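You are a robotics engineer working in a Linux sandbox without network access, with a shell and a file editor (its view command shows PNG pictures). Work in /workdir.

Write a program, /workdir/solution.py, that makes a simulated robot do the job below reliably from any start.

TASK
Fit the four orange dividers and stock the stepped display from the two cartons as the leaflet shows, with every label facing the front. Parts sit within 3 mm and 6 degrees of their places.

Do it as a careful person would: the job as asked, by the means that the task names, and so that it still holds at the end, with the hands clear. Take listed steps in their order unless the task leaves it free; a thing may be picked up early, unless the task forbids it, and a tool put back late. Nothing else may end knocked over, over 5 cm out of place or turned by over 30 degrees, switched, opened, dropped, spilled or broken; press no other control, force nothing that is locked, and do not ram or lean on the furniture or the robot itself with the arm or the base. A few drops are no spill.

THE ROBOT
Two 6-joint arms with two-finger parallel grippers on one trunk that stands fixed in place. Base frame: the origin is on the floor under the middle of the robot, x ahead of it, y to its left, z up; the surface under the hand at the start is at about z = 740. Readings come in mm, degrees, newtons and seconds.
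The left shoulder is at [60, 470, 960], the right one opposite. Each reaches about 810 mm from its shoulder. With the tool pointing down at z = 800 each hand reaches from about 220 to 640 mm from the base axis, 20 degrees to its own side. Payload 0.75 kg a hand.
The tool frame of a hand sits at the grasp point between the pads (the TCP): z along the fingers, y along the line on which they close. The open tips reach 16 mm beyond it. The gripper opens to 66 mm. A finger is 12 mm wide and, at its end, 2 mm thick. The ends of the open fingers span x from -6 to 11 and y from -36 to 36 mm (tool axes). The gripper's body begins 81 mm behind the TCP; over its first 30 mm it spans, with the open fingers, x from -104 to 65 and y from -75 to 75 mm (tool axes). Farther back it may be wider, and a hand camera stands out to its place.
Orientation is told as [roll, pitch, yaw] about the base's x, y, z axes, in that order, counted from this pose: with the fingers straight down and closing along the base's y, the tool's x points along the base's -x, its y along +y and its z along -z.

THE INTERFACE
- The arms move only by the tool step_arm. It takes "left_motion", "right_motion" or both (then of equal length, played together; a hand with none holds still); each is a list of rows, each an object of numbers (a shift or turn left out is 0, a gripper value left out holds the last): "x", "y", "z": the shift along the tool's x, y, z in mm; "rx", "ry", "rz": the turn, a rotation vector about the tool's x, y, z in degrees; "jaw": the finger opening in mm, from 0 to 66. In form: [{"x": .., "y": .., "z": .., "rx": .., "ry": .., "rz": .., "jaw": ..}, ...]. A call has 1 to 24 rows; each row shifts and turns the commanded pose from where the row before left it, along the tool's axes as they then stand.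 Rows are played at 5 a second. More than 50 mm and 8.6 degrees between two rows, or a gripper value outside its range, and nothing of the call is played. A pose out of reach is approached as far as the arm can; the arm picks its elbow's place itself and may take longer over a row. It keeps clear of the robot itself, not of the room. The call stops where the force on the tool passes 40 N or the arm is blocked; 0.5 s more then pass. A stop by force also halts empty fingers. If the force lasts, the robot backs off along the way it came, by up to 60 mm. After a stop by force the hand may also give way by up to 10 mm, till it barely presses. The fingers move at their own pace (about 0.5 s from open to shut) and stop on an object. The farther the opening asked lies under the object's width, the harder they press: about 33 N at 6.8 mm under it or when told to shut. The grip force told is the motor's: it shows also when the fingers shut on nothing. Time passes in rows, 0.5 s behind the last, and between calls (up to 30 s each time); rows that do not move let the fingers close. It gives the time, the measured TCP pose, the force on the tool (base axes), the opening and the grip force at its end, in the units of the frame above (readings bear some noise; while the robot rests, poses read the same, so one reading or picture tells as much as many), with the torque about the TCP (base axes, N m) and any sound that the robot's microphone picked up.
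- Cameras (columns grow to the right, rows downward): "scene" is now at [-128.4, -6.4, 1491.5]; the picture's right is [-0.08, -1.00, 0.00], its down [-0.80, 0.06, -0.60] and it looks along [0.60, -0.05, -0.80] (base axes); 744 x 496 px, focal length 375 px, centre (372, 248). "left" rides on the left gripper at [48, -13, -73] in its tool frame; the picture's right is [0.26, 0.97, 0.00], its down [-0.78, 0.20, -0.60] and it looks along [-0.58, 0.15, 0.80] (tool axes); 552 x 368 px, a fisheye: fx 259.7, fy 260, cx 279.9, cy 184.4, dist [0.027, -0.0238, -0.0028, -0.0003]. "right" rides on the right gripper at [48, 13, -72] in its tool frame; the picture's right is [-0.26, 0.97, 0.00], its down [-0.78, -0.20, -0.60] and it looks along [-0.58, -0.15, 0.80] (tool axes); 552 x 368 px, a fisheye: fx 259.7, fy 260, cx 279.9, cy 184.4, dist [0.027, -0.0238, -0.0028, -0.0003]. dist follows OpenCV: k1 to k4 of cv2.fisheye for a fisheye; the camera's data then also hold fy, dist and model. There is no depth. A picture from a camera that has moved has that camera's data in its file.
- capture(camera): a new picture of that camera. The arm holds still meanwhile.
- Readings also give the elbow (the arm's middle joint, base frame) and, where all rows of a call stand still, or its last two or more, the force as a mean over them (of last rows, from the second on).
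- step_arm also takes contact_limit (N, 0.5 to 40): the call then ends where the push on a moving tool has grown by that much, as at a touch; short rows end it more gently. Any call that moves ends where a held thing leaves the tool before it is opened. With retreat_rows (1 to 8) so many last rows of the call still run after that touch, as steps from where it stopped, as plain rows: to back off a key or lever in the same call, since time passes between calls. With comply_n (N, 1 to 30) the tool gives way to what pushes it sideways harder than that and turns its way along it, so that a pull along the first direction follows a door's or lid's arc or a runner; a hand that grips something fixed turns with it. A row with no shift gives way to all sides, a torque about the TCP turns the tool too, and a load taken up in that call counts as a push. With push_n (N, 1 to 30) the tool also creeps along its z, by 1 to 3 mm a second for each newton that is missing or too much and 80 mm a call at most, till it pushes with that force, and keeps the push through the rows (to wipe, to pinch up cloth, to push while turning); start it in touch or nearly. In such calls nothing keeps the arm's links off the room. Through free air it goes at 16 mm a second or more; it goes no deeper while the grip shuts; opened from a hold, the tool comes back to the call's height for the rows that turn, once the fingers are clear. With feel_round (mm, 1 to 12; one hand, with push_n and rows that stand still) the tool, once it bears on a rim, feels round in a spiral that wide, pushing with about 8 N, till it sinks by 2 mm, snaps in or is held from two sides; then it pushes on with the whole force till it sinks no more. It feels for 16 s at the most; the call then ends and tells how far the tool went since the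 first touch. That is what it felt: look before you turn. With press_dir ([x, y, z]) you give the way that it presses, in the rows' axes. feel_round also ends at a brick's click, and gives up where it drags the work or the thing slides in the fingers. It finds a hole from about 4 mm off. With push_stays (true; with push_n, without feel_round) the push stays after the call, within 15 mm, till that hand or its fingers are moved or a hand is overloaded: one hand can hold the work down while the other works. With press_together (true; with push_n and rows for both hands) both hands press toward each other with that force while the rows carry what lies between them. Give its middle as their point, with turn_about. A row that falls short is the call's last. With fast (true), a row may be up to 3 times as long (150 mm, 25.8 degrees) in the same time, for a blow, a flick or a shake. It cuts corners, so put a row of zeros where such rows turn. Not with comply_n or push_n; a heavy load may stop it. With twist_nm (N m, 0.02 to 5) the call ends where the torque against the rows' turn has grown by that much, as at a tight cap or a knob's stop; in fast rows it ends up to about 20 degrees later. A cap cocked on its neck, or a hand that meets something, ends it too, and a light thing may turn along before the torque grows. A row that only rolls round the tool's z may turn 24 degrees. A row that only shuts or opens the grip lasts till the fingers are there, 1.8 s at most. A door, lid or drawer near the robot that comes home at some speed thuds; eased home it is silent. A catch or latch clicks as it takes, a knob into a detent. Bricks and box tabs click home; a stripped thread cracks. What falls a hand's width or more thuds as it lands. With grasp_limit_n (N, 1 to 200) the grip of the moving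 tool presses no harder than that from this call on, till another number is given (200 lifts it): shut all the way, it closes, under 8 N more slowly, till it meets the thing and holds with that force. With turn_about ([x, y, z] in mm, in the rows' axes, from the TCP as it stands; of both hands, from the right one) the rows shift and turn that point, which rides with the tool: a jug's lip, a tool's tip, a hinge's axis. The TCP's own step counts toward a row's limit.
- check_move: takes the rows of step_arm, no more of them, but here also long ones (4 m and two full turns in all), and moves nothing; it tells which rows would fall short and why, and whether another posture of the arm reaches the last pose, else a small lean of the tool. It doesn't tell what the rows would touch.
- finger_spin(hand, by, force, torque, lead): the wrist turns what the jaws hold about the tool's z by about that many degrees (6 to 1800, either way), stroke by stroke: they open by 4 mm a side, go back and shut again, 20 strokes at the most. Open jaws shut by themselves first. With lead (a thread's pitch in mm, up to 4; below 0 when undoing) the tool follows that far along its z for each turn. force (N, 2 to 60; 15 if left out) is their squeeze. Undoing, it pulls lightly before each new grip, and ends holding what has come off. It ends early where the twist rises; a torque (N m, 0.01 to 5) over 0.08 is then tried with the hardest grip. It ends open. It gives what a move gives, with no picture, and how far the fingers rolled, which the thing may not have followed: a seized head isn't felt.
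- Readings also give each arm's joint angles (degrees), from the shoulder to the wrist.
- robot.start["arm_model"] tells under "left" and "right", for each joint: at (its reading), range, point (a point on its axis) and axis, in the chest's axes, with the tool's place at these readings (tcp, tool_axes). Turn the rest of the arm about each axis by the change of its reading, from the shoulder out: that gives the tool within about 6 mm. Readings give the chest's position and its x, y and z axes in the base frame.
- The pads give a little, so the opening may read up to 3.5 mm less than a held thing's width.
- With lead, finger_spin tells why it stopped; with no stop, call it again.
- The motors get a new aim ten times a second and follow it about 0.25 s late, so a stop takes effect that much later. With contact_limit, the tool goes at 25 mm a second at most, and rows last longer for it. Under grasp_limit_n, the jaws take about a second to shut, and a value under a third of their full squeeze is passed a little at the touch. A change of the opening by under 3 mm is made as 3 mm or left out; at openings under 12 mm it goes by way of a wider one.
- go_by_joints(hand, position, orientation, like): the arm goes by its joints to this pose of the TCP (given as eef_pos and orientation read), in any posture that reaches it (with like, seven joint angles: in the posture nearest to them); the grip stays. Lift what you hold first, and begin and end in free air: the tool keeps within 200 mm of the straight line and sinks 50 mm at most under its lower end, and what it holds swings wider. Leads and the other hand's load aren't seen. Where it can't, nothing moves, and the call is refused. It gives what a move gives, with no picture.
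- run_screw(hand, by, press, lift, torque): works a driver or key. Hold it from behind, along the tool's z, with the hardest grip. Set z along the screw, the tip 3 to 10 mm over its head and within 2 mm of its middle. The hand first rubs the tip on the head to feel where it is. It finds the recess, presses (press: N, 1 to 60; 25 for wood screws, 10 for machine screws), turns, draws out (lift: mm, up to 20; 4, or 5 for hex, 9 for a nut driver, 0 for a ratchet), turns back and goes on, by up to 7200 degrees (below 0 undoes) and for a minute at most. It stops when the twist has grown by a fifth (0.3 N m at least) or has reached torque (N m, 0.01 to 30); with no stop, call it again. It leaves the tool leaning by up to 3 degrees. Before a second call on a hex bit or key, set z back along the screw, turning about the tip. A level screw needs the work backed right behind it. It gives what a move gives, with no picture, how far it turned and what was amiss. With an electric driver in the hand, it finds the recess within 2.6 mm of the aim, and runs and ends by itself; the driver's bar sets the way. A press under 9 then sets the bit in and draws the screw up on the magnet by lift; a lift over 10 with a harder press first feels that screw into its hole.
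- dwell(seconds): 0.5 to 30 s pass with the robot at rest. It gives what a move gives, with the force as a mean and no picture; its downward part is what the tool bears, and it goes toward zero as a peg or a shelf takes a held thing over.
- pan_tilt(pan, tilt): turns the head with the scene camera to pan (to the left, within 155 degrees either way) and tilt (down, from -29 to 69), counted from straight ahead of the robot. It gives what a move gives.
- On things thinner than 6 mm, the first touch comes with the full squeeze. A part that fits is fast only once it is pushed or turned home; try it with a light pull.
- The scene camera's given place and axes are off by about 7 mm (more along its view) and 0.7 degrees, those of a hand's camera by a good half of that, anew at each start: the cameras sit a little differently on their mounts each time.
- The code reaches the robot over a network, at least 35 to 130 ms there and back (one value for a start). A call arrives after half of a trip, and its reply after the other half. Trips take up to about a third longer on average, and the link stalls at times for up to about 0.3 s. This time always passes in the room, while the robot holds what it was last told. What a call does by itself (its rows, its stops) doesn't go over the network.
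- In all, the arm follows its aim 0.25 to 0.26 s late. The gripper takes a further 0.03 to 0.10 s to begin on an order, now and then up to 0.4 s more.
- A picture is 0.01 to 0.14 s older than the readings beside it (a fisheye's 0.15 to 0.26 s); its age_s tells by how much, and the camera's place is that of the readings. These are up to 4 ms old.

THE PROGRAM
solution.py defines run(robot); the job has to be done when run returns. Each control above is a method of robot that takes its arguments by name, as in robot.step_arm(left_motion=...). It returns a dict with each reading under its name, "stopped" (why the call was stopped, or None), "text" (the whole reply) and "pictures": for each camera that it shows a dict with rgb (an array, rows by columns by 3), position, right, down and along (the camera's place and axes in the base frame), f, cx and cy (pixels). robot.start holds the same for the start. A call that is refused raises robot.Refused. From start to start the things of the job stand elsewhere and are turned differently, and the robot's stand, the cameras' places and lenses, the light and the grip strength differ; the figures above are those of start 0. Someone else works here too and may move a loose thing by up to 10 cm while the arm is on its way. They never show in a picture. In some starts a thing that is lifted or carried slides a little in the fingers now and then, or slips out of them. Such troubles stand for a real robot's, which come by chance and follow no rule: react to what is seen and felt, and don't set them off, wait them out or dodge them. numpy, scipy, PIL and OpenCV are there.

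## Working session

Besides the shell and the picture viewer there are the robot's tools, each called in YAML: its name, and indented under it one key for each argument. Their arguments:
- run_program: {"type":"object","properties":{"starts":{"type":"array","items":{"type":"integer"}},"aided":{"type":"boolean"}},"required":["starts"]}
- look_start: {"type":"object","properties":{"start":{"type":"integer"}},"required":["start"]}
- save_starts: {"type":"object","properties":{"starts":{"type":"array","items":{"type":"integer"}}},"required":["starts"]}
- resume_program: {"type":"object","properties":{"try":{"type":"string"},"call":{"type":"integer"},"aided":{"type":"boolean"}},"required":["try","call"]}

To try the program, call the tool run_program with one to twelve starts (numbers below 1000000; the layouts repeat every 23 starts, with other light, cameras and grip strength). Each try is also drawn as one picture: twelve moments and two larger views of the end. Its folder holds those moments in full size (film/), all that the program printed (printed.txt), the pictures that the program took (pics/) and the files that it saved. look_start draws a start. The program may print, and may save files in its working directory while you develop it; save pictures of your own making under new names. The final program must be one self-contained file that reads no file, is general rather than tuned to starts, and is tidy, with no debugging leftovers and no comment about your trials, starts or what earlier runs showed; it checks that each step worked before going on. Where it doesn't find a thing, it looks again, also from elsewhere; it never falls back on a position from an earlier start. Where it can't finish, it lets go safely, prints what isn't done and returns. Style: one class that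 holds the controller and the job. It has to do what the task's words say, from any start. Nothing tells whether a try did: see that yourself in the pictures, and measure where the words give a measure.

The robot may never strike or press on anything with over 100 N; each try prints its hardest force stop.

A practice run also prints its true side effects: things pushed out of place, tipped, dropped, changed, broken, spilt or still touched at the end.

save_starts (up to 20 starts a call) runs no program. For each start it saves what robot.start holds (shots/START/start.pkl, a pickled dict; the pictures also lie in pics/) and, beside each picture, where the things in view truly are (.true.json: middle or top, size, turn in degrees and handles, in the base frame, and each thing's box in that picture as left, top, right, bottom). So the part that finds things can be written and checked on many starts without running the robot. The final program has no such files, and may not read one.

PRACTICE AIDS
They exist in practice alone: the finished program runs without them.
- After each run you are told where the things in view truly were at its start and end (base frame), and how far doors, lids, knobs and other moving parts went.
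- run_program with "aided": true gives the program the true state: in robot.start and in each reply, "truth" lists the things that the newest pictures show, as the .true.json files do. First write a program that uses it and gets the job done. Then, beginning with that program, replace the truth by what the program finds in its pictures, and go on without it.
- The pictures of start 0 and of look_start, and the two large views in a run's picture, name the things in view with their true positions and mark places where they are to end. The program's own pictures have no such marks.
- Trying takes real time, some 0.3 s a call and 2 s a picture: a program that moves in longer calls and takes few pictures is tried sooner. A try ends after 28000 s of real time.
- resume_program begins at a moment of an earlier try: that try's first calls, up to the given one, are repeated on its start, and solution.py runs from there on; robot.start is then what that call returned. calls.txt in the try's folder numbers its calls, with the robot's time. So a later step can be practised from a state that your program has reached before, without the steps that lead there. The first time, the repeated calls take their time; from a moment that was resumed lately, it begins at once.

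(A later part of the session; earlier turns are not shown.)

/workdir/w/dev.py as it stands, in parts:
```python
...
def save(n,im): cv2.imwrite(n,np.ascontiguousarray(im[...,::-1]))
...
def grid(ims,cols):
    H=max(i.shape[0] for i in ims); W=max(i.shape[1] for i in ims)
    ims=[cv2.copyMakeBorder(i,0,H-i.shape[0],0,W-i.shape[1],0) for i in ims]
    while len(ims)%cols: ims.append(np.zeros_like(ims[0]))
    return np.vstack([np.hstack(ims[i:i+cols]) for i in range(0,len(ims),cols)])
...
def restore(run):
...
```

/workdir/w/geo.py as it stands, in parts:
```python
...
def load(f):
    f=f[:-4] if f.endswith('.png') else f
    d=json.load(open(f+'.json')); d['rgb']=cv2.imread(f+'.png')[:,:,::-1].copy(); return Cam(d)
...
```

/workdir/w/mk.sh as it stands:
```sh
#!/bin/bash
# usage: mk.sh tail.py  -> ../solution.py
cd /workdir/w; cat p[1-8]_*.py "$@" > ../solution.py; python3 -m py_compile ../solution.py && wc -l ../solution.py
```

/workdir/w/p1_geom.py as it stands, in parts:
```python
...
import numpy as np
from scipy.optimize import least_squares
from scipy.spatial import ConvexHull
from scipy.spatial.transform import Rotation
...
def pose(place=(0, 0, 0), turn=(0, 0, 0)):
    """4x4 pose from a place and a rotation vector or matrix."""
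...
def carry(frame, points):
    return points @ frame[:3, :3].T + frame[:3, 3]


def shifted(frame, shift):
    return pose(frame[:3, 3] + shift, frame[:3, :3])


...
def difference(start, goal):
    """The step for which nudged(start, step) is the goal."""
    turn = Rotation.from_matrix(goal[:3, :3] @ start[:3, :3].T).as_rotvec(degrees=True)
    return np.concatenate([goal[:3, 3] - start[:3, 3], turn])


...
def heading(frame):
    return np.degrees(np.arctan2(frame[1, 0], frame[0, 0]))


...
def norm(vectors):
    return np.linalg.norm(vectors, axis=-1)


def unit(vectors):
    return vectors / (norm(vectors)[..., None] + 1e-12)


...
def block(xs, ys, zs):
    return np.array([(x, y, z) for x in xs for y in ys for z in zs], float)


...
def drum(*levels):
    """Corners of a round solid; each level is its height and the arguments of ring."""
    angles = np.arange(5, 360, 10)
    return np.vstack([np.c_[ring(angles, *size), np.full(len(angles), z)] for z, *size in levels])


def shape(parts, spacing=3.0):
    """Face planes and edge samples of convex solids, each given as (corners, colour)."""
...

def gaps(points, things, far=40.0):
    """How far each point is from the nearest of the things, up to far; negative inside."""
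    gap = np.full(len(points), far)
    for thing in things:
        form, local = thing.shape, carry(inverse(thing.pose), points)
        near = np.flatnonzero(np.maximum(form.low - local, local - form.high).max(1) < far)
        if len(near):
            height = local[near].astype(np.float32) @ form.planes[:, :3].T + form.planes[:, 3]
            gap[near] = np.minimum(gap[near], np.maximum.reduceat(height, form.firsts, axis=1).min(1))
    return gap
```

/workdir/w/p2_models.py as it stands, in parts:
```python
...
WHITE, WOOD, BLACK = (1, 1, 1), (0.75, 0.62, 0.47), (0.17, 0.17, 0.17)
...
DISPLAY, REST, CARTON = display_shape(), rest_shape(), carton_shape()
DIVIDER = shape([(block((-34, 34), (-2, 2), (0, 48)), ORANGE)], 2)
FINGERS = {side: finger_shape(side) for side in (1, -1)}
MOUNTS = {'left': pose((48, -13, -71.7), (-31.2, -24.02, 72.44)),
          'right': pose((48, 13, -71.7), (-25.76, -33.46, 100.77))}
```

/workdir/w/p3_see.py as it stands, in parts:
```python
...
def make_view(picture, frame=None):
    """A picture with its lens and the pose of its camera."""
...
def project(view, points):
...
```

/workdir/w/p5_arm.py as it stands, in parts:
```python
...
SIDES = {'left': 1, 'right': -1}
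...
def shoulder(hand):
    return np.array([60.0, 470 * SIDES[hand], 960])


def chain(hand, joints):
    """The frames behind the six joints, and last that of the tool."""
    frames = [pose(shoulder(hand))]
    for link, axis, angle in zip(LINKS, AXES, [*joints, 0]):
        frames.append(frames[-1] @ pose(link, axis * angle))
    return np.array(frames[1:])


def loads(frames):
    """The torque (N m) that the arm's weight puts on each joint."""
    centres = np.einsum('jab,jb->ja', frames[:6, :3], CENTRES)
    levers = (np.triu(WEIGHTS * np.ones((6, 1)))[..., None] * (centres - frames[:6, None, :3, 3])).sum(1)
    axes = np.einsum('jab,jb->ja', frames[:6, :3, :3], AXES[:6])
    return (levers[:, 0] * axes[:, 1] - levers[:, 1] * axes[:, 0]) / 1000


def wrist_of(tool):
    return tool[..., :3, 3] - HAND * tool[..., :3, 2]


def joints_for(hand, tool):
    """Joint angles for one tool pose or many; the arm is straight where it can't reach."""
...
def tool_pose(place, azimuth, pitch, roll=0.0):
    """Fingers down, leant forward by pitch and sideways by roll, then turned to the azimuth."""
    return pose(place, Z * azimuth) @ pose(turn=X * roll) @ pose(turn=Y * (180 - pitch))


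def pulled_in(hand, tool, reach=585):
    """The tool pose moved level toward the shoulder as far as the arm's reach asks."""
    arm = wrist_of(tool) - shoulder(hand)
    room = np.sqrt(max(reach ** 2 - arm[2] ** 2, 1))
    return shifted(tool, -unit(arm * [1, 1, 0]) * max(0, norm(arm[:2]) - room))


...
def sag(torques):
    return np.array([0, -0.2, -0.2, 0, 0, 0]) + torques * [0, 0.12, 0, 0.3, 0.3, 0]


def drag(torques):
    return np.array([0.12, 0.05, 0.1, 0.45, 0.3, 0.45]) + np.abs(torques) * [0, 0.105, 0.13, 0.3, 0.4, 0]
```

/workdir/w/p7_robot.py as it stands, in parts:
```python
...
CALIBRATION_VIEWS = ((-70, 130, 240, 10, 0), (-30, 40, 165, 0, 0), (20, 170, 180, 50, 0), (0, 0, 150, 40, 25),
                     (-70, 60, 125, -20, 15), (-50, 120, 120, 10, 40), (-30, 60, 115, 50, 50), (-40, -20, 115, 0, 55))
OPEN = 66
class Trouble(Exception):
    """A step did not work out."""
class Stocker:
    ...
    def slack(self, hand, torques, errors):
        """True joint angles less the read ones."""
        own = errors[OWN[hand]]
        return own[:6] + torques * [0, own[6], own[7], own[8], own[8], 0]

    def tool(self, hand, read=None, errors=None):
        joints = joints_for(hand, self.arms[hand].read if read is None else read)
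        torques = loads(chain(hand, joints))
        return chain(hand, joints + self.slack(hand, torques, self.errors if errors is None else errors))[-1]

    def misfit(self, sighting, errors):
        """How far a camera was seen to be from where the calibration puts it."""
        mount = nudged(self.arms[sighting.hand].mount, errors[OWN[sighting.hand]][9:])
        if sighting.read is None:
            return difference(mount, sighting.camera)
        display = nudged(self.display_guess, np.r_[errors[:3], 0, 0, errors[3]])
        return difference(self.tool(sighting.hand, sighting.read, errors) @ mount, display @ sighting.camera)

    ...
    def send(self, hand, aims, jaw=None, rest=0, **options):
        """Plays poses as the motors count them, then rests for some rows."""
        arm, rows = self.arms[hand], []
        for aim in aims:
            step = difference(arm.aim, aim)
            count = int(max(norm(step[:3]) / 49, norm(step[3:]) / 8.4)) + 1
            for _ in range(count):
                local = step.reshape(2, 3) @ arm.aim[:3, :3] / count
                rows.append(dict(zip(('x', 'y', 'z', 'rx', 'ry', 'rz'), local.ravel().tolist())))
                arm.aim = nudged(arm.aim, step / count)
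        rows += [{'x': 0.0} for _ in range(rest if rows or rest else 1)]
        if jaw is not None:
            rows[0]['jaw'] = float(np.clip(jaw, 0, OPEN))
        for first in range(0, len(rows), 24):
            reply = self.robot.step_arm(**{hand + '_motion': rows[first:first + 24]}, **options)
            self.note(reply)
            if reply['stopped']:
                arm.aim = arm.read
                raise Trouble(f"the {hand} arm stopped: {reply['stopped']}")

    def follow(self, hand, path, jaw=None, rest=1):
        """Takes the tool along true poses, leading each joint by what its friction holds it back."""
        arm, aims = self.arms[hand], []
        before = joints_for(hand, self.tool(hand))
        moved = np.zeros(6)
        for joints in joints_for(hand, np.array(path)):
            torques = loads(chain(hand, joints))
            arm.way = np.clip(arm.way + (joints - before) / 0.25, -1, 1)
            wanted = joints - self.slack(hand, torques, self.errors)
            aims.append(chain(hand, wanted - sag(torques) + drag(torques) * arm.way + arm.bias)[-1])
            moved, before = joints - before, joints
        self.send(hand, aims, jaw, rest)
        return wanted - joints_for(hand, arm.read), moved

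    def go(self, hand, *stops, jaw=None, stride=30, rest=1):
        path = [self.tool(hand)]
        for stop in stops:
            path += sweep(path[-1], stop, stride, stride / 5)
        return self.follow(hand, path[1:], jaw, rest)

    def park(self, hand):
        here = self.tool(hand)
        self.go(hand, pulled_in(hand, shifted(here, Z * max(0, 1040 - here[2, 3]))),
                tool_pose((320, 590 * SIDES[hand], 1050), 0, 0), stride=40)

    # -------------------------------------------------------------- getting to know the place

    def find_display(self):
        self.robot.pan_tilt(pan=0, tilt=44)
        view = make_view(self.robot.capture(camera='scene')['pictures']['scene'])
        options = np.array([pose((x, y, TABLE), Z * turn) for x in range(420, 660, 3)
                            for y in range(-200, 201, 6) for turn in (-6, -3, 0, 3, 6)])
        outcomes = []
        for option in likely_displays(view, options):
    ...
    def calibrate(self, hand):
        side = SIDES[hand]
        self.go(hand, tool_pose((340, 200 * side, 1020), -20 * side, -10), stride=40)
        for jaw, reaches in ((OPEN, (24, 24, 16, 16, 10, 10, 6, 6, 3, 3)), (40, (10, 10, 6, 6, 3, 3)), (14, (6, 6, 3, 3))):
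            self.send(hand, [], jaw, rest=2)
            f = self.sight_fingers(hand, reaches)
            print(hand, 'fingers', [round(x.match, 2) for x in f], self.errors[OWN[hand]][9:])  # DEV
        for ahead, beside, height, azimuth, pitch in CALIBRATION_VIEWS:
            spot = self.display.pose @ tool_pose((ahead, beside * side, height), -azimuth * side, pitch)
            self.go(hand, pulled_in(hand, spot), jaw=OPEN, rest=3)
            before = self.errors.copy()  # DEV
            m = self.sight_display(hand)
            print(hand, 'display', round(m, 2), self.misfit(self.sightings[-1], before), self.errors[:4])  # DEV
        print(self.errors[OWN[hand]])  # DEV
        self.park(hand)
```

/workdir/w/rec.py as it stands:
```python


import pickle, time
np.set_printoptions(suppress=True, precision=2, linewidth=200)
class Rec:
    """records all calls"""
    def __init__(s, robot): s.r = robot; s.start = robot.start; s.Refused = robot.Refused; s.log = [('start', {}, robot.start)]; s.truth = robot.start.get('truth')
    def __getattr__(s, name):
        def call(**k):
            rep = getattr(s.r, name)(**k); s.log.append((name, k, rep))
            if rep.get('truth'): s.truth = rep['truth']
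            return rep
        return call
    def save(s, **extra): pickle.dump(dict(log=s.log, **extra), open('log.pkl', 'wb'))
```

```bash
cd /workdir/w && export OMP_NUM_THREADS=1 OPENBLAS_NUM_THREADS=1; cat > t.py <<'E'
from dev import *
s,L,snap=restore('007'); M=np.array(L['moves'])
for g in range(4):
    m=M[40*g+1:40*g+40]; print('posture',m[:,2].mean(0),'tau',m[:,3].mean(0))
    for j in range(6):
        q0,a,q=m[:,0,j],m[:,1,j],m[:,2,j]
        def f(p): return q0+p[2]*(np.clip(q0,a+p[0]-p[1],a+p[0]+p[1])-q0)+p[3]*(a+p[0]-q0)-q
        t=m[:,3].mean(0); p0=[sag(t)[j],drag(t)[j],1,0]
        o=least_squares(lambda p:np.r_[f(p),(p-p0)*[.05,.05,.3,.5]],p0); print('  ',j,'model',np.array(p0[:2]),f(np.array(p0)).std().round(2),'fit',o.x,f(o.x).std().round(2))
m=M[41:70]
for j in(0,1,2,4): print(j); print(np.array([m[:,1,j]-m[:,0,j],m[:,2,j]-m[:,0,j]]))
E
python3 t.py
```

```text
posture [38.19 53.58 42.72  3.82 22.29 -6.04] tau [ 0.    9.38  3.68 -0.02  0.61 -0.  ]
   0 model [0.   0.12] 0.07 fit [0.02 0.17 1.03 0.1 ] 0.06
   1 model [0.93 1.03] 0.19 fit [0.92 1.12 1.01 0.03] 0.18
   2 model [-0.2   0.58] 0.39 fit [-0.35  1.36  0.62  0.43] 0.34
   3 model [-0.01  0.46] 0.54 fit [-0.13  0.93  0.3   0.83] 0.4
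   4 model [0.18 0.54] 0.37 fit [0.57 1.07 0.46 0.61] 0.22
   5 model [0.   0.45] 0.56 fit [0.15 1.21 0.24 0.87] 0.43
posture [38.97 41.95 57.27 -6.19 54.56 10.31] tau [ 0.    8.43  3.42  0.07  0.36 -0.  ]
   0 model [0.   0.12] 0.07 fit [0.03 0.13 1.   0.04] 0.06
   1 model [0.81 0.94] 0.18 fit [0.66 1.12 0.95 0.13] 0.16
   2 model [-0.2   0.54] 0.36 fit [-0.13  1.51  0.51  0.61] 0.3
   3 model [0.02 0.47] 0.28 fit [-0.07  0.26  0.72  0.28] 0.17
   4 model [0.11 0.44] 0.37 fit [0.22 0.23 0.61 0.38] 0.26
   5 model [0.   0.45] 0.29 fit [0.15 0.22 0.95 0.07] 0.17
posture [ 34.11  11.28 108.08  -2.05  59.06  33.87] tau [ 0.    5.07  2.79  0.06  0.09 -0.  ]
   0 model [0.   0.12] 0.11 fit [0.02 0.12 0.94 0.05] 0.11
   1 model [0.41 0.58] 0.17 fit [0.05 0.73 0.94 0.09] 0.08
   2 model [-0.2   0.46] 0.22 fit [0.18 0.5  0.9  0.14] 0.16
   3 model [0.02 0.47] 0.26 fit [0.16 0.46 0.79 0.46] 0.14
   4 model [0.03 0.34] 0.22 fit [-0.15  0.11  0.96 -0.06] 0.18
   5 model [0.   0.45] 0.31 fit [0.07 0.38 0.67 0.42] 0.18
posture [ 48.21  55.53  44.94 -61.11  46.81  76.79] tau [ 0.    9.27  3.46  0.44  0.14 -0.  ]
   0 model [0.   0.12] 0.08 fit [-0.05  0.15  1.06  0.05] 0.06
   1 model [0.91 1.02] 0.3 fit [0.91 1.03 0.97 0.04] 0.29
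   2 model [-0.2   0.55] 0.67 fit [-0.43  0.57  0.55  0.43] 0.64
   3 model [0.13 0.58] 0.43 fit [0.42 0.32 0.81 0.19] 0.3
   4 model [0.04 0.35] 0.32 fit [0.3  0.23 0.51 0.45] 0.28
   5 model [0.   0.45] 0.47 fit [-0.42  0.24  0.97  0.06] 0.38
0
[[ 0.28  0.32 -0.08  1.76  0.   -0.21 -0.48 -0.92 -0.12 -0.22  0.01  1.57  0.04  0.1   0.25 -1.05  0.09  0.53  0.44 -0.93 -0.31 -0.11 -0.18 -2.1   0.33 -0.26 -0.59
   3.11 -0.48]
 [ 0.25  0.35 -0.04  1.76 -0.02  0.01 -0.26 -0.8  -0.06 -0.15  0.03  1.62  0.03  0.05  0.18 -1.09 -0.    0.29  0.31 -0.79 -0.11  0.   -0.1  -1.99  0.31 -0.05 -0.57
   3.09 -0.29]]
1
[[ 1.28  0.16 -1.36 -4.12 -1.19 -1.53  0.34  1.23  0.73  0.01 -2.31 -3.    0.68  0.33  0.96 -1.75 -1.94 -1.72 -1.73  3.27  1.23 -1.03 -2.28 -5.65 -1.54 -1.74  0.93
   1.4   0.44]
 [ 0.92  0.06  0.   -2.77 -0.04  0.   -0.04  0.77  0.81  0.05 -0.56 -1.6   0.17  0.01  0.36 -0.18 -0.47 -0.27 -0.18  3.28  1.2   0.11 -0.68 -4.22 -0.11 -0.48  0.72
   1.31  0.45]]
2
[[-2.5   1.26 -0.35 -0.03  1.48  1.12 -0.88 -2.2  -0.83  1.54  1.44  5.93 -1.15 -0.57 -1.8  -2.39 -0.04  1.72 -0.34 -4.34 -1.82  2.    0.6   6.01  0.57 -0.81 -1.08
   1.57 -0.78]
 [-2.06  1.23 -0.47  0.05  1.05  0.14 -0.46 -1.53 -1.31  0.51  0.63  5.66 -0.46 -0.01 -0.81 -2.22 -0.23  1.43 -0.2  -4.47 -2.    1.19  0.3   5.74  0.2  -0.49 -1.01
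   0.76 -0.95]]
4
[[ 0.63 -1.29 -0.08  2.32 -1.6  -0.78 -0.15  1.55 -0.14 -1.36 -0.58 -4.33  0.59  0.2   0.94  2.7  -1.18 -0.47  0.89  0.62  0.41 -1.82  0.15 -2.01  0.33  0.35 -0.07
  -2.43 -0.54]
 [ 0.78 -1.    0.49  2.54 -1.32 -0.05 -0.03  1.28  0.48 -0.71  0.02 -4.08  0.47  0.01  0.45  3.06 -1.03 -0.35  1.09  0.91  0.78 -1.29  0.1  -1.93  0.57  0.61  0.24
  -1.71 -0.16]]
```

```bash
cd /workdir/w && export OMP_NUM_THREADS=1 OPENBLAS_NUM_THREADS=1; cat > t.py <<'E'
from dev import *
L=pickle.load(open('lay.pkl','rb')); ims=[]
SH=shape([(block((248,420),(-300,300),(135,150)),WHITE)])
for i in(2,4,16,20,11,7):
    s=pickle.load(open(f'../shots/{i}/start.pkl','rb')); v=make_view(s['pictures']['scene'],L[i][1]); im=np.ascontiguousarray(v.image.astype(np.uint8))
    for u in project(v,carry(L[i][0],SH.edge)): cv2.circle(im,tuple(u.round().astype(int).tolist()),0,(255,0,0),-1)
    for x in(200,250,300,350):
        for u in project(v,np.array([(x,y,740.) for y in range(-700,701,10)])): cv2.circle(im,tuple(u.round().astype(int).tolist()),0,(0,0,255) if x!=300 else (0,255,0),-1)
    ims.append(im[:400])
save('a.png',grid(ims,2))
print(s['arm_model']['right'])
E
python3 t.py
```

```text
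{'at': [40.46, 6.42, 0.0, 85.35, 0.01, 89.07, 40.22], 'range': [[-175.0, 175.0], [-104.0, 70.0], [0.0, 0.0], [2.0, 178.0], [-175.0, 175.0], [-105.0, 126.0], [-175.0, 175.0]], 'point': [[60.0, -470.0, -48.1], [60.0, -470.0, 0.0], [60.0, -470.0, 0.0], [130.6, -409.8, 291.5], [282.7, -280.1, 285.3], [358.7, -215.3, 282.2], [357.5, -216.2, 177.5]], 'axis': [[0.0, 0.0, 1.0], [-0.6489, 0.7609, 0.0], [0.0, 0.0, 0.0], [-0.6489, 0.7609, 0.0], [0.7605, 0.6486, -0.0309], [-0.6489, 0.7609, 0.0002], [-0.0112, -0.0093, -0.9999]], 'slides': [False, False, False, False, False, False, False], 'tcp': [356.6, -217.1, 82.5], 'tool_axes': [[-0.9999, -0.0033, 0.0105], [-0.0034, 1.0, -0.0093], [-0.0104, -0.0093, -0.9999]]}
```

View /workdir/w/a.png

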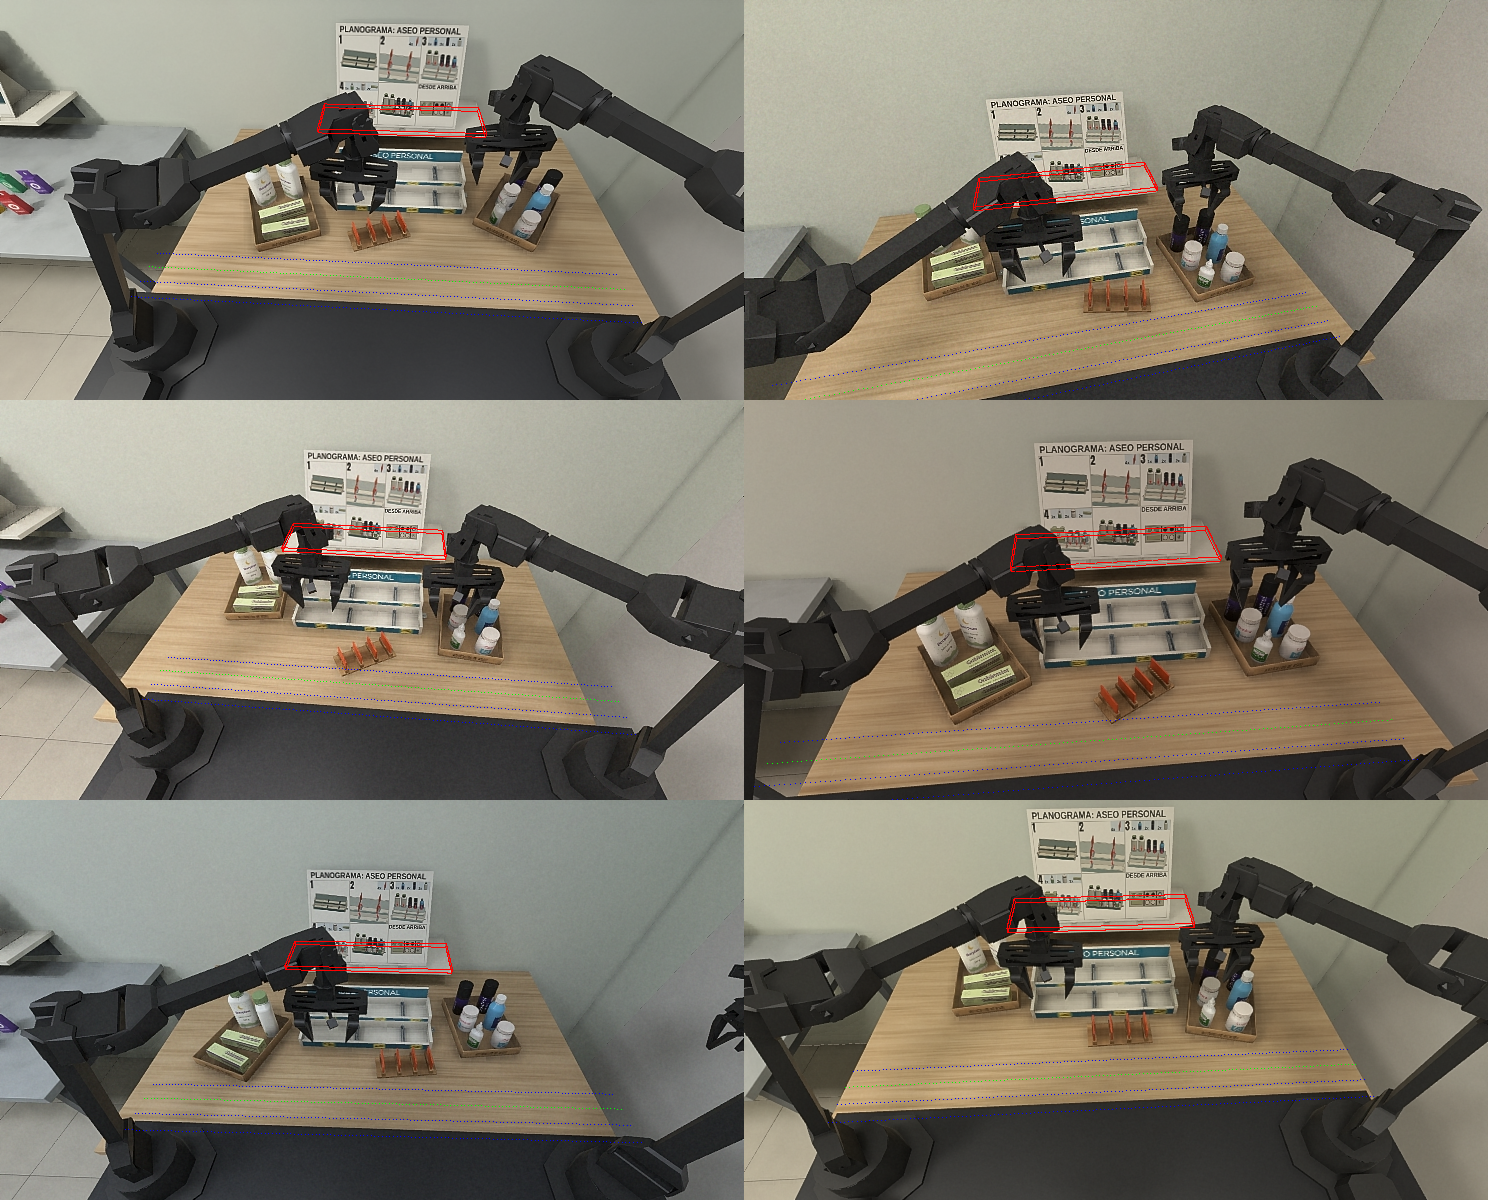

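```bash
cd /workdir/w && export OMP_NUM_THREADS=1 OPENBLAS_NUM_THREADS=1
python3 - <<'E'
s=open('p5_arm.py').read()
a=s.index('def pulled_in'); 
s=s[:a]+'''def pulled_in(hand, tool):
    """The tool pose moved level toward the shoulder as far as the arm's reach asks."""
    arm = wrist_of(tool) - shoulder(hand)
    room = np.sqrt(max(590 ** 2 - arm[2] ** 2, 1)) - max(0, -0.2 * arm[2])
    return shifted(tool, -unit(arm * [1, 1, 0]) * max(0, norm(arm[:2]) - room))


def strain(joints):
    """A cost that grows toward the joints' limits, the straight elbow and the straight wrist."""
    room = np.minimum(joints - [-120, -50, 21, -135, 13, -160], [120, 69.3, 150, 135, 120, 160] - joints)
    return np.where(room.min(-1) > 0, np.exp(-np.abs(room) / [5, 4, 8, 25, 10, 15]).sum(-1), np.inf)


# The joints stick: at rest each lies within a band about its aim, set off and widened by its load.
def sag(torques):
    return np.array([0, -0.8, 1.5, 0, -0.2, 0]) + torques * [0, 0.18, -0.52, 0.6, 1.0, 0]


def drag(torques):
    return np.array([0.13, 0.2, 0.1, 0.25, 0.15, 0.25]) + np.abs(torques) * [0, 0.095, 0.13, 0.3, 0.4, 0]


def skin(xs, ys, zs, spacing=13):
    """Points on the faces of a block."""
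    points = block(*(np.linspace(low, high, int((high - low) / spacing) + 2) for low, high in (xs, ys, zs)))
    return points[(np.isin(points[:, 0], xs)) | np.isin(points[:, 1], ys) | np.isin(points[:, 2], zs)]


HAND_SKIN = np.vstack([skin((-104, 65), (-75, 75), (-111, -81)), skin((38, 65), (-26, 26), (-85, -62)),
                       skin((-50, 50), (-40, 40), (-220, -111), 25)])
ARM_SKIN = skin((-35, 35), (-35, 35), (60, 300), 35)
FINGER_SKIN = FINGERS[1].edge[::3]


def arm_points(frames, jaw):
    finger = FINGER_SKIN + Y * jaw / 2
    return np.vstack([carry(frames[-1], np.vstack([finger, finger * [1, -1, 1], HAND_SKIN])), carry(frames[2], ARM_SKIN)])


def cheapest_way(costs):
    """The nodes from the first to the second along the cheapest edges; None if there is no way."""
    total, before = dijkstra(np.where(np.isfinite(costs), costs, 0), indices=0, return_predecessors=True)
    way = [1]
    while np.isfinite(total[1]) and way[-1]:
        way.append(before[way[-1]])
    return way[::-1] if np.isfinite(total[1]) else None
'''
open('p5_arm.py','w').write(s)
s=open('p1_geom.py').read()
s=s.replace("from scipy.optimize import least_squares\n","from scipy.sparse.csgraph import dijkstra\n")
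a=s.index('def gaps')
s=s[:a]+'''def gaps(points, things, far=40.0):
    """How far each point is from the nearest of the things, up to far; negative inside."""
    gap = np.full(len(points), far)
    low, high = points.min(0) - far, points.max(0) + far
    for thing in things:
        form = thing.shape
        middle = carry(thing.pose, form.middle)
        if norm(middle - np.clip(middle, low, high)) > form.radius:
            continue
        local = (points - thing.pose[:3, 3]) @ thing.pose[:3, :3]
        outside = np.maximum(np.maximum(form.low - local, local - form.high), 0)
        near = np.flatnonzero(np.einsum('nk,nk->n', outside, outside) < far ** 2)
        if len(near):
            height = local[near].astype(np.float32) @ form.planes[:, :3].T + form.planes[:, 3]
            gap[near] = np.minimum(gap[near], np.maximum.reduceat(height, form.firsts, axis=1).min(1))
    return gap
'''
open('p1_geom.py','w').write(s)
s=open('p7_robot.py').read()
a=s.index('    def follow('); b=s.index('    # -------------------------------------------------------------- getting to know')
s=s[:a]+'''    def follow(self, hand, path, jaw=None, rest=2):
        """Takes the arm through true joint angles, leading each joint by what holds it back."""
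        arm, aims, before = self.arms[hand], [], self.joints(hand)
        for joints in path:
            torques = loads(chain(hand, joints))
            arm.way = np.clip(arm.way + (joints - before) / 0.25, -1, 1)
            lead = drag(torques) * arm.way - sag(torques) - self.slack(hand, torques, self.errors) + arm.bias
            aims.append(chain(hand, joints + lead)[-1])
            before = joints
        self.send(hand, aims, jaw, rest)

    def joints(self, hand):
        return joints_for(hand, self.tool(hand))

    def obstacles(self, *but):
        shelf = Record(shape=SHELF, pose=self.display.pose)
        return [shelf, self.display] + [thing for thing in self.things if not any(thing is other for other in but)]

    def clearance(self, hand, joints, jaw, obstacles, load=None):
        """The least gap between the room and the arm with what it carries (points in the tool's frame)."""
        frames = chain(hand, joints)
        points = arm_points(frames, jaw)
        if load is not None:
            points = np.vstack([points, carry(frames[-1], load)])
        return min(gaps(points, obstacles).min(), points[:, 2].min() - self.display.pose[2, 3])

    def swing(self, hand, start, goal, jaw, obstacles, load):
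        """Joint angles from start to goal in steps that are the shorter the closer things are, and the risk."""
        shift = norm(chain(hand, goal)[-1][:3, 3] - chain(hand, start)[-1][:3, 3])
        length = max(shift, 4 * np.abs(goal - start).max(), 8 * np.abs(goal - start)[:2].max(), 1)
        path, share, risk = [], 0, 0
        while share < 1:
            gap = self.clearance(hand, start + share * (goal - start), jaw, obstacles, load)
            stride = min(np.clip(0.8 * gap, 7, 32), 12 + share * length, 5 + 0.5 * (1 - share) * length)
            risk += stride * (40 * np.exp(-gap / 6) if gap > 1 or not path else 1000)
            share = min(1, share + stride / length)
            path.append(start + share * (goal - start))
        return path, length + risk

    def travel(self, hand, goal, jaw=None, rest=2):
        """Takes the tool, and what it holds, to a pose by the clearest way."""
        arm, here = self.arms[hand], self.tool(hand)
        obstacles = self.obstacles(arm.held)
        load = None if arm.held is None else carry(arm.held.in_hand, arm.held.shape.edge[::4])
        width = arm.jaw if jaw is None else max(jaw, arm.jaw)
        nodes = [here, goal] + [pulled_in(hand, shifted(end, Z * rise - X * back)) for end in (here, goal)
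                                for rise in (0, 45, 95, 150, 230) for back in (0, 90) if rise or back]
        joints = joints_for(hand, np.array(nodes))
        costs = 60 + norm(np.array(nodes)[:, None, :3, 3] - np.array(nodes)[:, :3, 3])
        costs[:, ~np.isfinite(strain(joints))] = np.inf
        paths = {}
        while (way := cheapest_way(costs)) and (fresh := [edge for edge in zip(way, way[1:]) if edge not in paths]):
            for a, b in fresh:
                paths[a, b], cost = self.swing(hand, joints[a], joints[b], width, obstacles, load)
                costs[a, b] = 60 + cost
        if not way or costs[way[:-1], way[1:]].sum() > 8000:
            raise Trouble(f'the {hand} hand has no clear way')
        print('   travel', hand, way, len(paths), costs[way[:-1], way[1:]].round())  # DEV
        for edge in zip(way, way[1:]):
            self.follow(hand, paths[edge], jaw, rest if edge[1] == 1 else 0)
        arm.bias += 0.4 * (joints[1] - self.joints(hand)) * (np.abs(joints[1] - joints[way[-2]]) > 1.5)

    def park(self, hand):
        spot = tool_pose((320, 590 * SIDES[hand], 1050), 0, 0)
        if norm(difference(self.tool(hand), spot)[:3]) > 40:
            self.travel(hand, spot, rest=0)

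'''+s[b:]
s=s.replace("self.go(hand, tool_pose((340, 200 * side, 1020), -20 * side, -10), stride=40)","self.travel(hand, tool_pose((340, 200 * side, 1020), -20 * side, -10))")
s=s.replace("self.go(hand, pulled_in(hand, spot), jaw=OPEN, rest=3)","self.travel(hand, pulled_in(hand, spot), jaw=OPEN, rest=3)")
s=s.replace("(-50, 120, 120, 10, 40), (-30, 60, 115, 50, 50), (-40, -20, 115, 0, 55))","(-50, 120, 120, 0, 40), (10, 50, 130, 70, 35), (-40, 20, 115, 0, 55))")
s=s.replace("            if reply['stopped']:\n                arm.aim = arm.read\n                raise Trouble(f\"the {hand} arm stopped: {reply['stopped']}\")","            if reply['stopped'] or 'out of reach' in reply['text']:\n                arm.aim = arm.read\n                print(reply['text'][:400])  # DEV\n                raise Trouble(f\"the {hand} arm stopped: {reply['stopped'] or 'out of reach'}\")")
open('p7_robot.py','w').write(s)
s=open('p2_models.py').read()
s=s.replace("FINGERS = {","""SHELF = shape([(block((245, 420), (-305, 305), (130, 155)), WHITE), (block((270, 420), (-230, 230), (155, 500)), WHITE)], 50)
TALC = shape([(drum((0, 24, 35, 2.6), (125, 24, 35, 2.6), (145, 18, 22, 2.2)), WHITE), (drum((145, 21, 21), (168, 21, 21)), (0.55, 0.7, 0.4))])
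CAN = shape([(drum((0, 24.5, 24.5), (128, 24.5, 24.5)), BLACK)])
GEL = shape([(drum((0, 26, 26), (100, 26, 26), (115, 14, 14)), (0.4, 0.7, 0.95)), (drum((115, 14, 14), (137, 14, 14)), WHITE)])
TUB = shape([(drum((0, 27.5, 27.5), (86, 27.5, 27.5)), WHITE)])
GLUE = shape([(drum((0, 16, 21.5), (62, 16, 21.5), (75, 10, 10)), WHITE), (drum((75, 10, 10), (90, 10, 10), (109, 2, 2)), WHITE)])
BOX = shape([(block((-20, 20), (-73, 73), (0, 33.5)), (0.85, 0.92, 0.6))])
FINGERS = {""")
open('p2_models.py','w').write(s)
E
cat >> rec.py <<'E'
NAMES = {'shelf divider': DIVIDER, 'divider rest': REST, 'shallow carton': CARTON, 'baby talc bottle': TALC, 'body spray can': CAN, 'blue gel bottle': GEL,
         'mint toothpaste box': BOX, 'cotton swab tub': TUB, 'school glue bottle': GLUE}
def from_truth(tr):
    return [Record(name=t['name'], shape=NAMES[t['name']], pose=pose((*t['centre'][:2], t['foot_top_z'][0]), (0, 0, t['yaw'] + 90))) for t in tr if t['name'] in NAMES]
def dump(r, s, **k):
    r.save(sightings=s.sightings, errors=s.errors, display=s.display.pose, guess=s.display_guess, **k)
E
cat > e5.py <<'E'
def run(robot):
    r = Rec(robot); s = Stocker(r); views = []; truth = None
    try:
        t0 = time.time()
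        for h in SIDES: s.park(h)
        print('display', s.find_display(), s.display.pose[:3, 3]); truth = r.truth; s.things = from_truth(truth); print(len(s.things))
        for h in SIDES: s.calibrate(h)
        print('time', time.time() - t0, 'rms', np.std([s.misfit(x, s.errors) for x in s.sightings if x.read is not None], 0))
        def keep(tag, v):
            views.append(dict(tag=tag, n=len(r.log) - 1, tools={h: s.tool(h) for h in SIDES}, jaw={h: s.arms[h].jaw for h in SIDES}))
        if abs(s.display.pose[1, 3]) < 20 and GRIPPER:
            s.travel('left', tool_pose((440, 150, 1000), -80, 45), rest=3)
            for az, pit in ((0, 0), (90, 0), (150, 0), (-60, 0), (0, 50)):
                s.travel('right', tool_pose((450, -110, 920), az, pit), rest=3); keep('gripper', s.snap('left'))
            s.park('left'); s.park('right')
        rng = np.random.default_rng(0)
        for h in SIDES:
            mine = [t for t in s.things if t.pose[1, 3] * SIDES[h] > 0 and t.shape not in (REST, CARTON, DIVIDER)] if False else [t for t in s.things if (t.pose[1, 3] - s.display.pose[1, 3]) * SIDES[h] > 200 and t.name not in ('shallow carton', 'divider rest', 'shelf divider')]
            for t in mine:
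                opts = []
                for az in range(-90, 91, 10):
                    for pit in (0, 15, 30, 45, 60):
                        for dist in (50, 90):
                            T = tool_pose((0, 0, 0), az, pit); c = carry(t.pose, t.shape.middle + Z * t.shape.high[2] * .15)
                            T[:3, 3] = c - T[:3, :3] @ unit(-MOUNTS[h][:3, 3]) * (dist + 20); q = joints_for(h, T)
                            if strain(q) < 1.5 and s.clearance(h, q, OPEN, s.obstacles()) > 16: opts.append((az, pit, dist, T))
                used = []
                for want in (heading(t.pose), heading(t.pose) - 45, heading(t.pose) + 45):
                    if not opts: break
                    o = min(opts, key=lambda o: abs(o[0] - want) * .7 + (50 - o[1]) * .8 * (t.shape is not BOX) + o[2] * .4 + sum(60 * (abs(o[0] - u) < 25) for u in used))
                    used.append(o[0])
                    try: s.travel(h, o[3], jaw=OPEN, rest=3); keep(t.name, s.snap(h))
                    except Trouble as e: print(e)
            s.park(h)
        print('time', time.time() - t0, {h: s.arms[h].bias for h in SIDES})
    finally:
        dump(r, s, views=views, truth=truth)
GRIPPER = True
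E
./mk.sh rec.py e5.py
```

```text
819 ../solution.py
```

run_program:
  starts: [5,14]
  aided: true

```text
start 5: the program crashed; ended at 0 s after 0 calls; force stops 0; side effects: none; picture: runs/008_start5/film.png
truly, at the start (base frame, mm): shelf divider middle [438.0, 14.0, 772.0], turned -110.0 degrees; shelf divider middle [421.0, -33.0, 772.0], turned -110.0 degrees; shelf divider middle [404.0, -80.0, 772.0], turned -110.0 degrees; shelf divider middle [387.0, -127.0, 772.0], turned -110.0 degrees; baby talc bottle middle [636.0, 440.0, 828.0], turned -34.0 degrees; baby talc bottle middle [669.0, 351.0, 828.0], turned -119.0 degrees; body spray can middle [704.0, -293.0, 808.0], turned -4.0 degrees; body spray can middle [743.0, -374.0, 808.0], turned -109.0 degrees; blue gel bottle middle [667.0, -412.0, 812.0], turned 6.0 degrees; mint toothpaste box middle [568.0, 366.0, 761.0], turned -65.0 degrees; mint toothpaste box middle [497.0, 340.0, 761.0], turned -74.0 degrees; cotton swab tub middle [627.0, -331.0, 787.0], turned -129.0 degrees; cotton swab tub middle [591.0, -449.0, 787.0], turned -24.0 degrees; school glue bottle middle [551.0, -368.0, 798.0], turned -119.0 degrees; divider rest middle [413.0, -56.0, 752.0], turned -110.0 degrees
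truly, at the end (base frame, mm): shelf divider middle [438.0, 14.0, 772.0], turned -110.0 degrees; shelf divider middle [421.0, -33.0, 772.0], turned -110.0 degrees; shelf divider middle [404.0, -80.0, 772.0], turned -110.0 degrees; shelf divider middle [387.0, -127.0, 772.0], turned -110.0 degrees; baby talc bottle middle [636.0, 440.0, 828.0], turned -34.0 degrees; baby talc bottle middle [669.0, 351.0, 828.0], turned -119.0 degrees; body spray can middle [704.0, -293.0, 808.0], turned -4.0 degrees; body spray can middle [743.0, -374.0, 808.0], turned -109.0 degrees; blue gel bottle middle [667.0, -412.0, 812.0], turned 6.0 degrees; mint toothpaste box middle [568.0, 366.0, 761.0], turned -65.0 degrees; mint toothpaste box middle [497.0, 340.0, 761.0], turned -74.0 degrees; cotton swab tub middle [627.0, -331.0, 787.0], turned -129.0 degrees; cotton swab tub middle [591.0, -449.0, 787.0], turned -24.0 degrees; school glue bottle middle [551.0, -368.0, 798.0], turned -119.0 degrees; divider rest middle [413.0, -56.0, 752.0], turned -110.0 degrees
Traceback (most recent call last):
  File "solution.py", line 786, in run
    for h in SIDES: s.park(h)
                    ~~~~~~^^^
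  File "solution.py", line 726, in park
    self.travel(hand, spot, rest=0)
    ~~~~~~~~~~~^^^^^^^^^^^^^^^^^^^^
  File "solution.py", line 717, in travel
    raise Trouble(f'the {hand} hand has no clear way')
<run_path>.Trouble: the left hand has no clear way

start 14: the program crashed; ended at 0 s after 0 calls; force stops 0; side effects: none; picture: runs/008_start14/film.png
truly, at the start (base frame, mm): shelf divider middle [427.0, 140.0, 772.0], turned -108.0 degrees; shelf divider middle [412.0, 93.0, 772.0], turned -108.0 degrees; shelf divider middle [397.0, 45.0, 772.0], turned -108.0 degrees; shelf divider middle [381.0, -3.0, 772.0], turned -108.0 degrees; baby talc bottle middle [743.0, 372.0, 828.0], turned -72.0 degrees; baby talc bottle middle [716.0, 281.0, 828.0], turned -157.0 degrees; body spray can middle [727.0, -384.0, 808.0], turned -39.0 degrees; body spray can middle [714.0, -473.0, 808.0], turned -144.0 degrees; blue gel bottle middle [630.0, -460.0, 812.0], turned -29.0 degrees; mint toothpaste box middle [644.0, 355.0, 761.0], turned -103.0 degrees; mint toothpaste box middle [572.0, 377.0, 761.0], turned -112.0 degrees; cotton swab tub middle [643.0, -371.0, 787.0], turned -164.0 degrees; cotton swab tub middle [546.0, -448.0, 787.0], turned -59.0 degrees; school glue bottle middle [559.0, -359.0, 798.0], turned -154.0 degrees; divider rest middle [404.0, 69.0, 752.0], turned -108.0 degrees
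truly, at the end (base frame, mm): shelf divider middle [427.0, 140.0, 772.0], turned -108.0 degrees; shelf divider middle [412.0, 93.0, 772.0], turned -108.0 degrees; shelf divider middle [397.0, 45.0, 772.0], turned -108.0 degrees; shelf divider middle [381.0, -3.0, 772.0], turned -108.0 degrees; baby talc bottle middle [743.0, 372.0, 828.0], turned -72.0 degrees; baby talc bottle middle [716.0, 281.0, 828.0], turned -157.0 degrees; body spray can middle [727.0, -384.0, 808.0], turned -39.0 degrees; body spray can middle [714.0, -473.0, 808.0], turned -144.0 degrees; blue gel bottle middle [630.0, -460.0, 812.0], turned -29.0 degrees; mint toothpaste box middle [644.0, 355.0, 761.0], turned -103.0 degrees; mint toothpaste box middle [572.0, 377.0, 761.0], turned -112.0 degrees; cotton swab tub middle [643.0, -371.0, 787.0], turned -164.0 degrees; cotton swab tub middle [546.0, -448.0, 787.0], turned -59.0 degrees; school glue bottle middle [559.0, -359.0, 798.0], turned -154.0 degrees; divider rest middle [404.0, 69.0, 752.0], turned -108.0 degrees
Traceback (most recent call last):
  File "solution.py", line 786, in run
    for h in SIDES: s.park(h)
                    ~~~~~~^^^
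  File "solution.py", line 726, in park
    self.travel(hand, spot, rest=0)
    ~~~~~~~~~~~^^^^^^^^^^^^^^^^^^^^
  File "solution.py", line 717, in travel
    raise Trouble(f'the {hand} hand has no clear way')
<run_path>.Trouble: the left hand has no clear way
```

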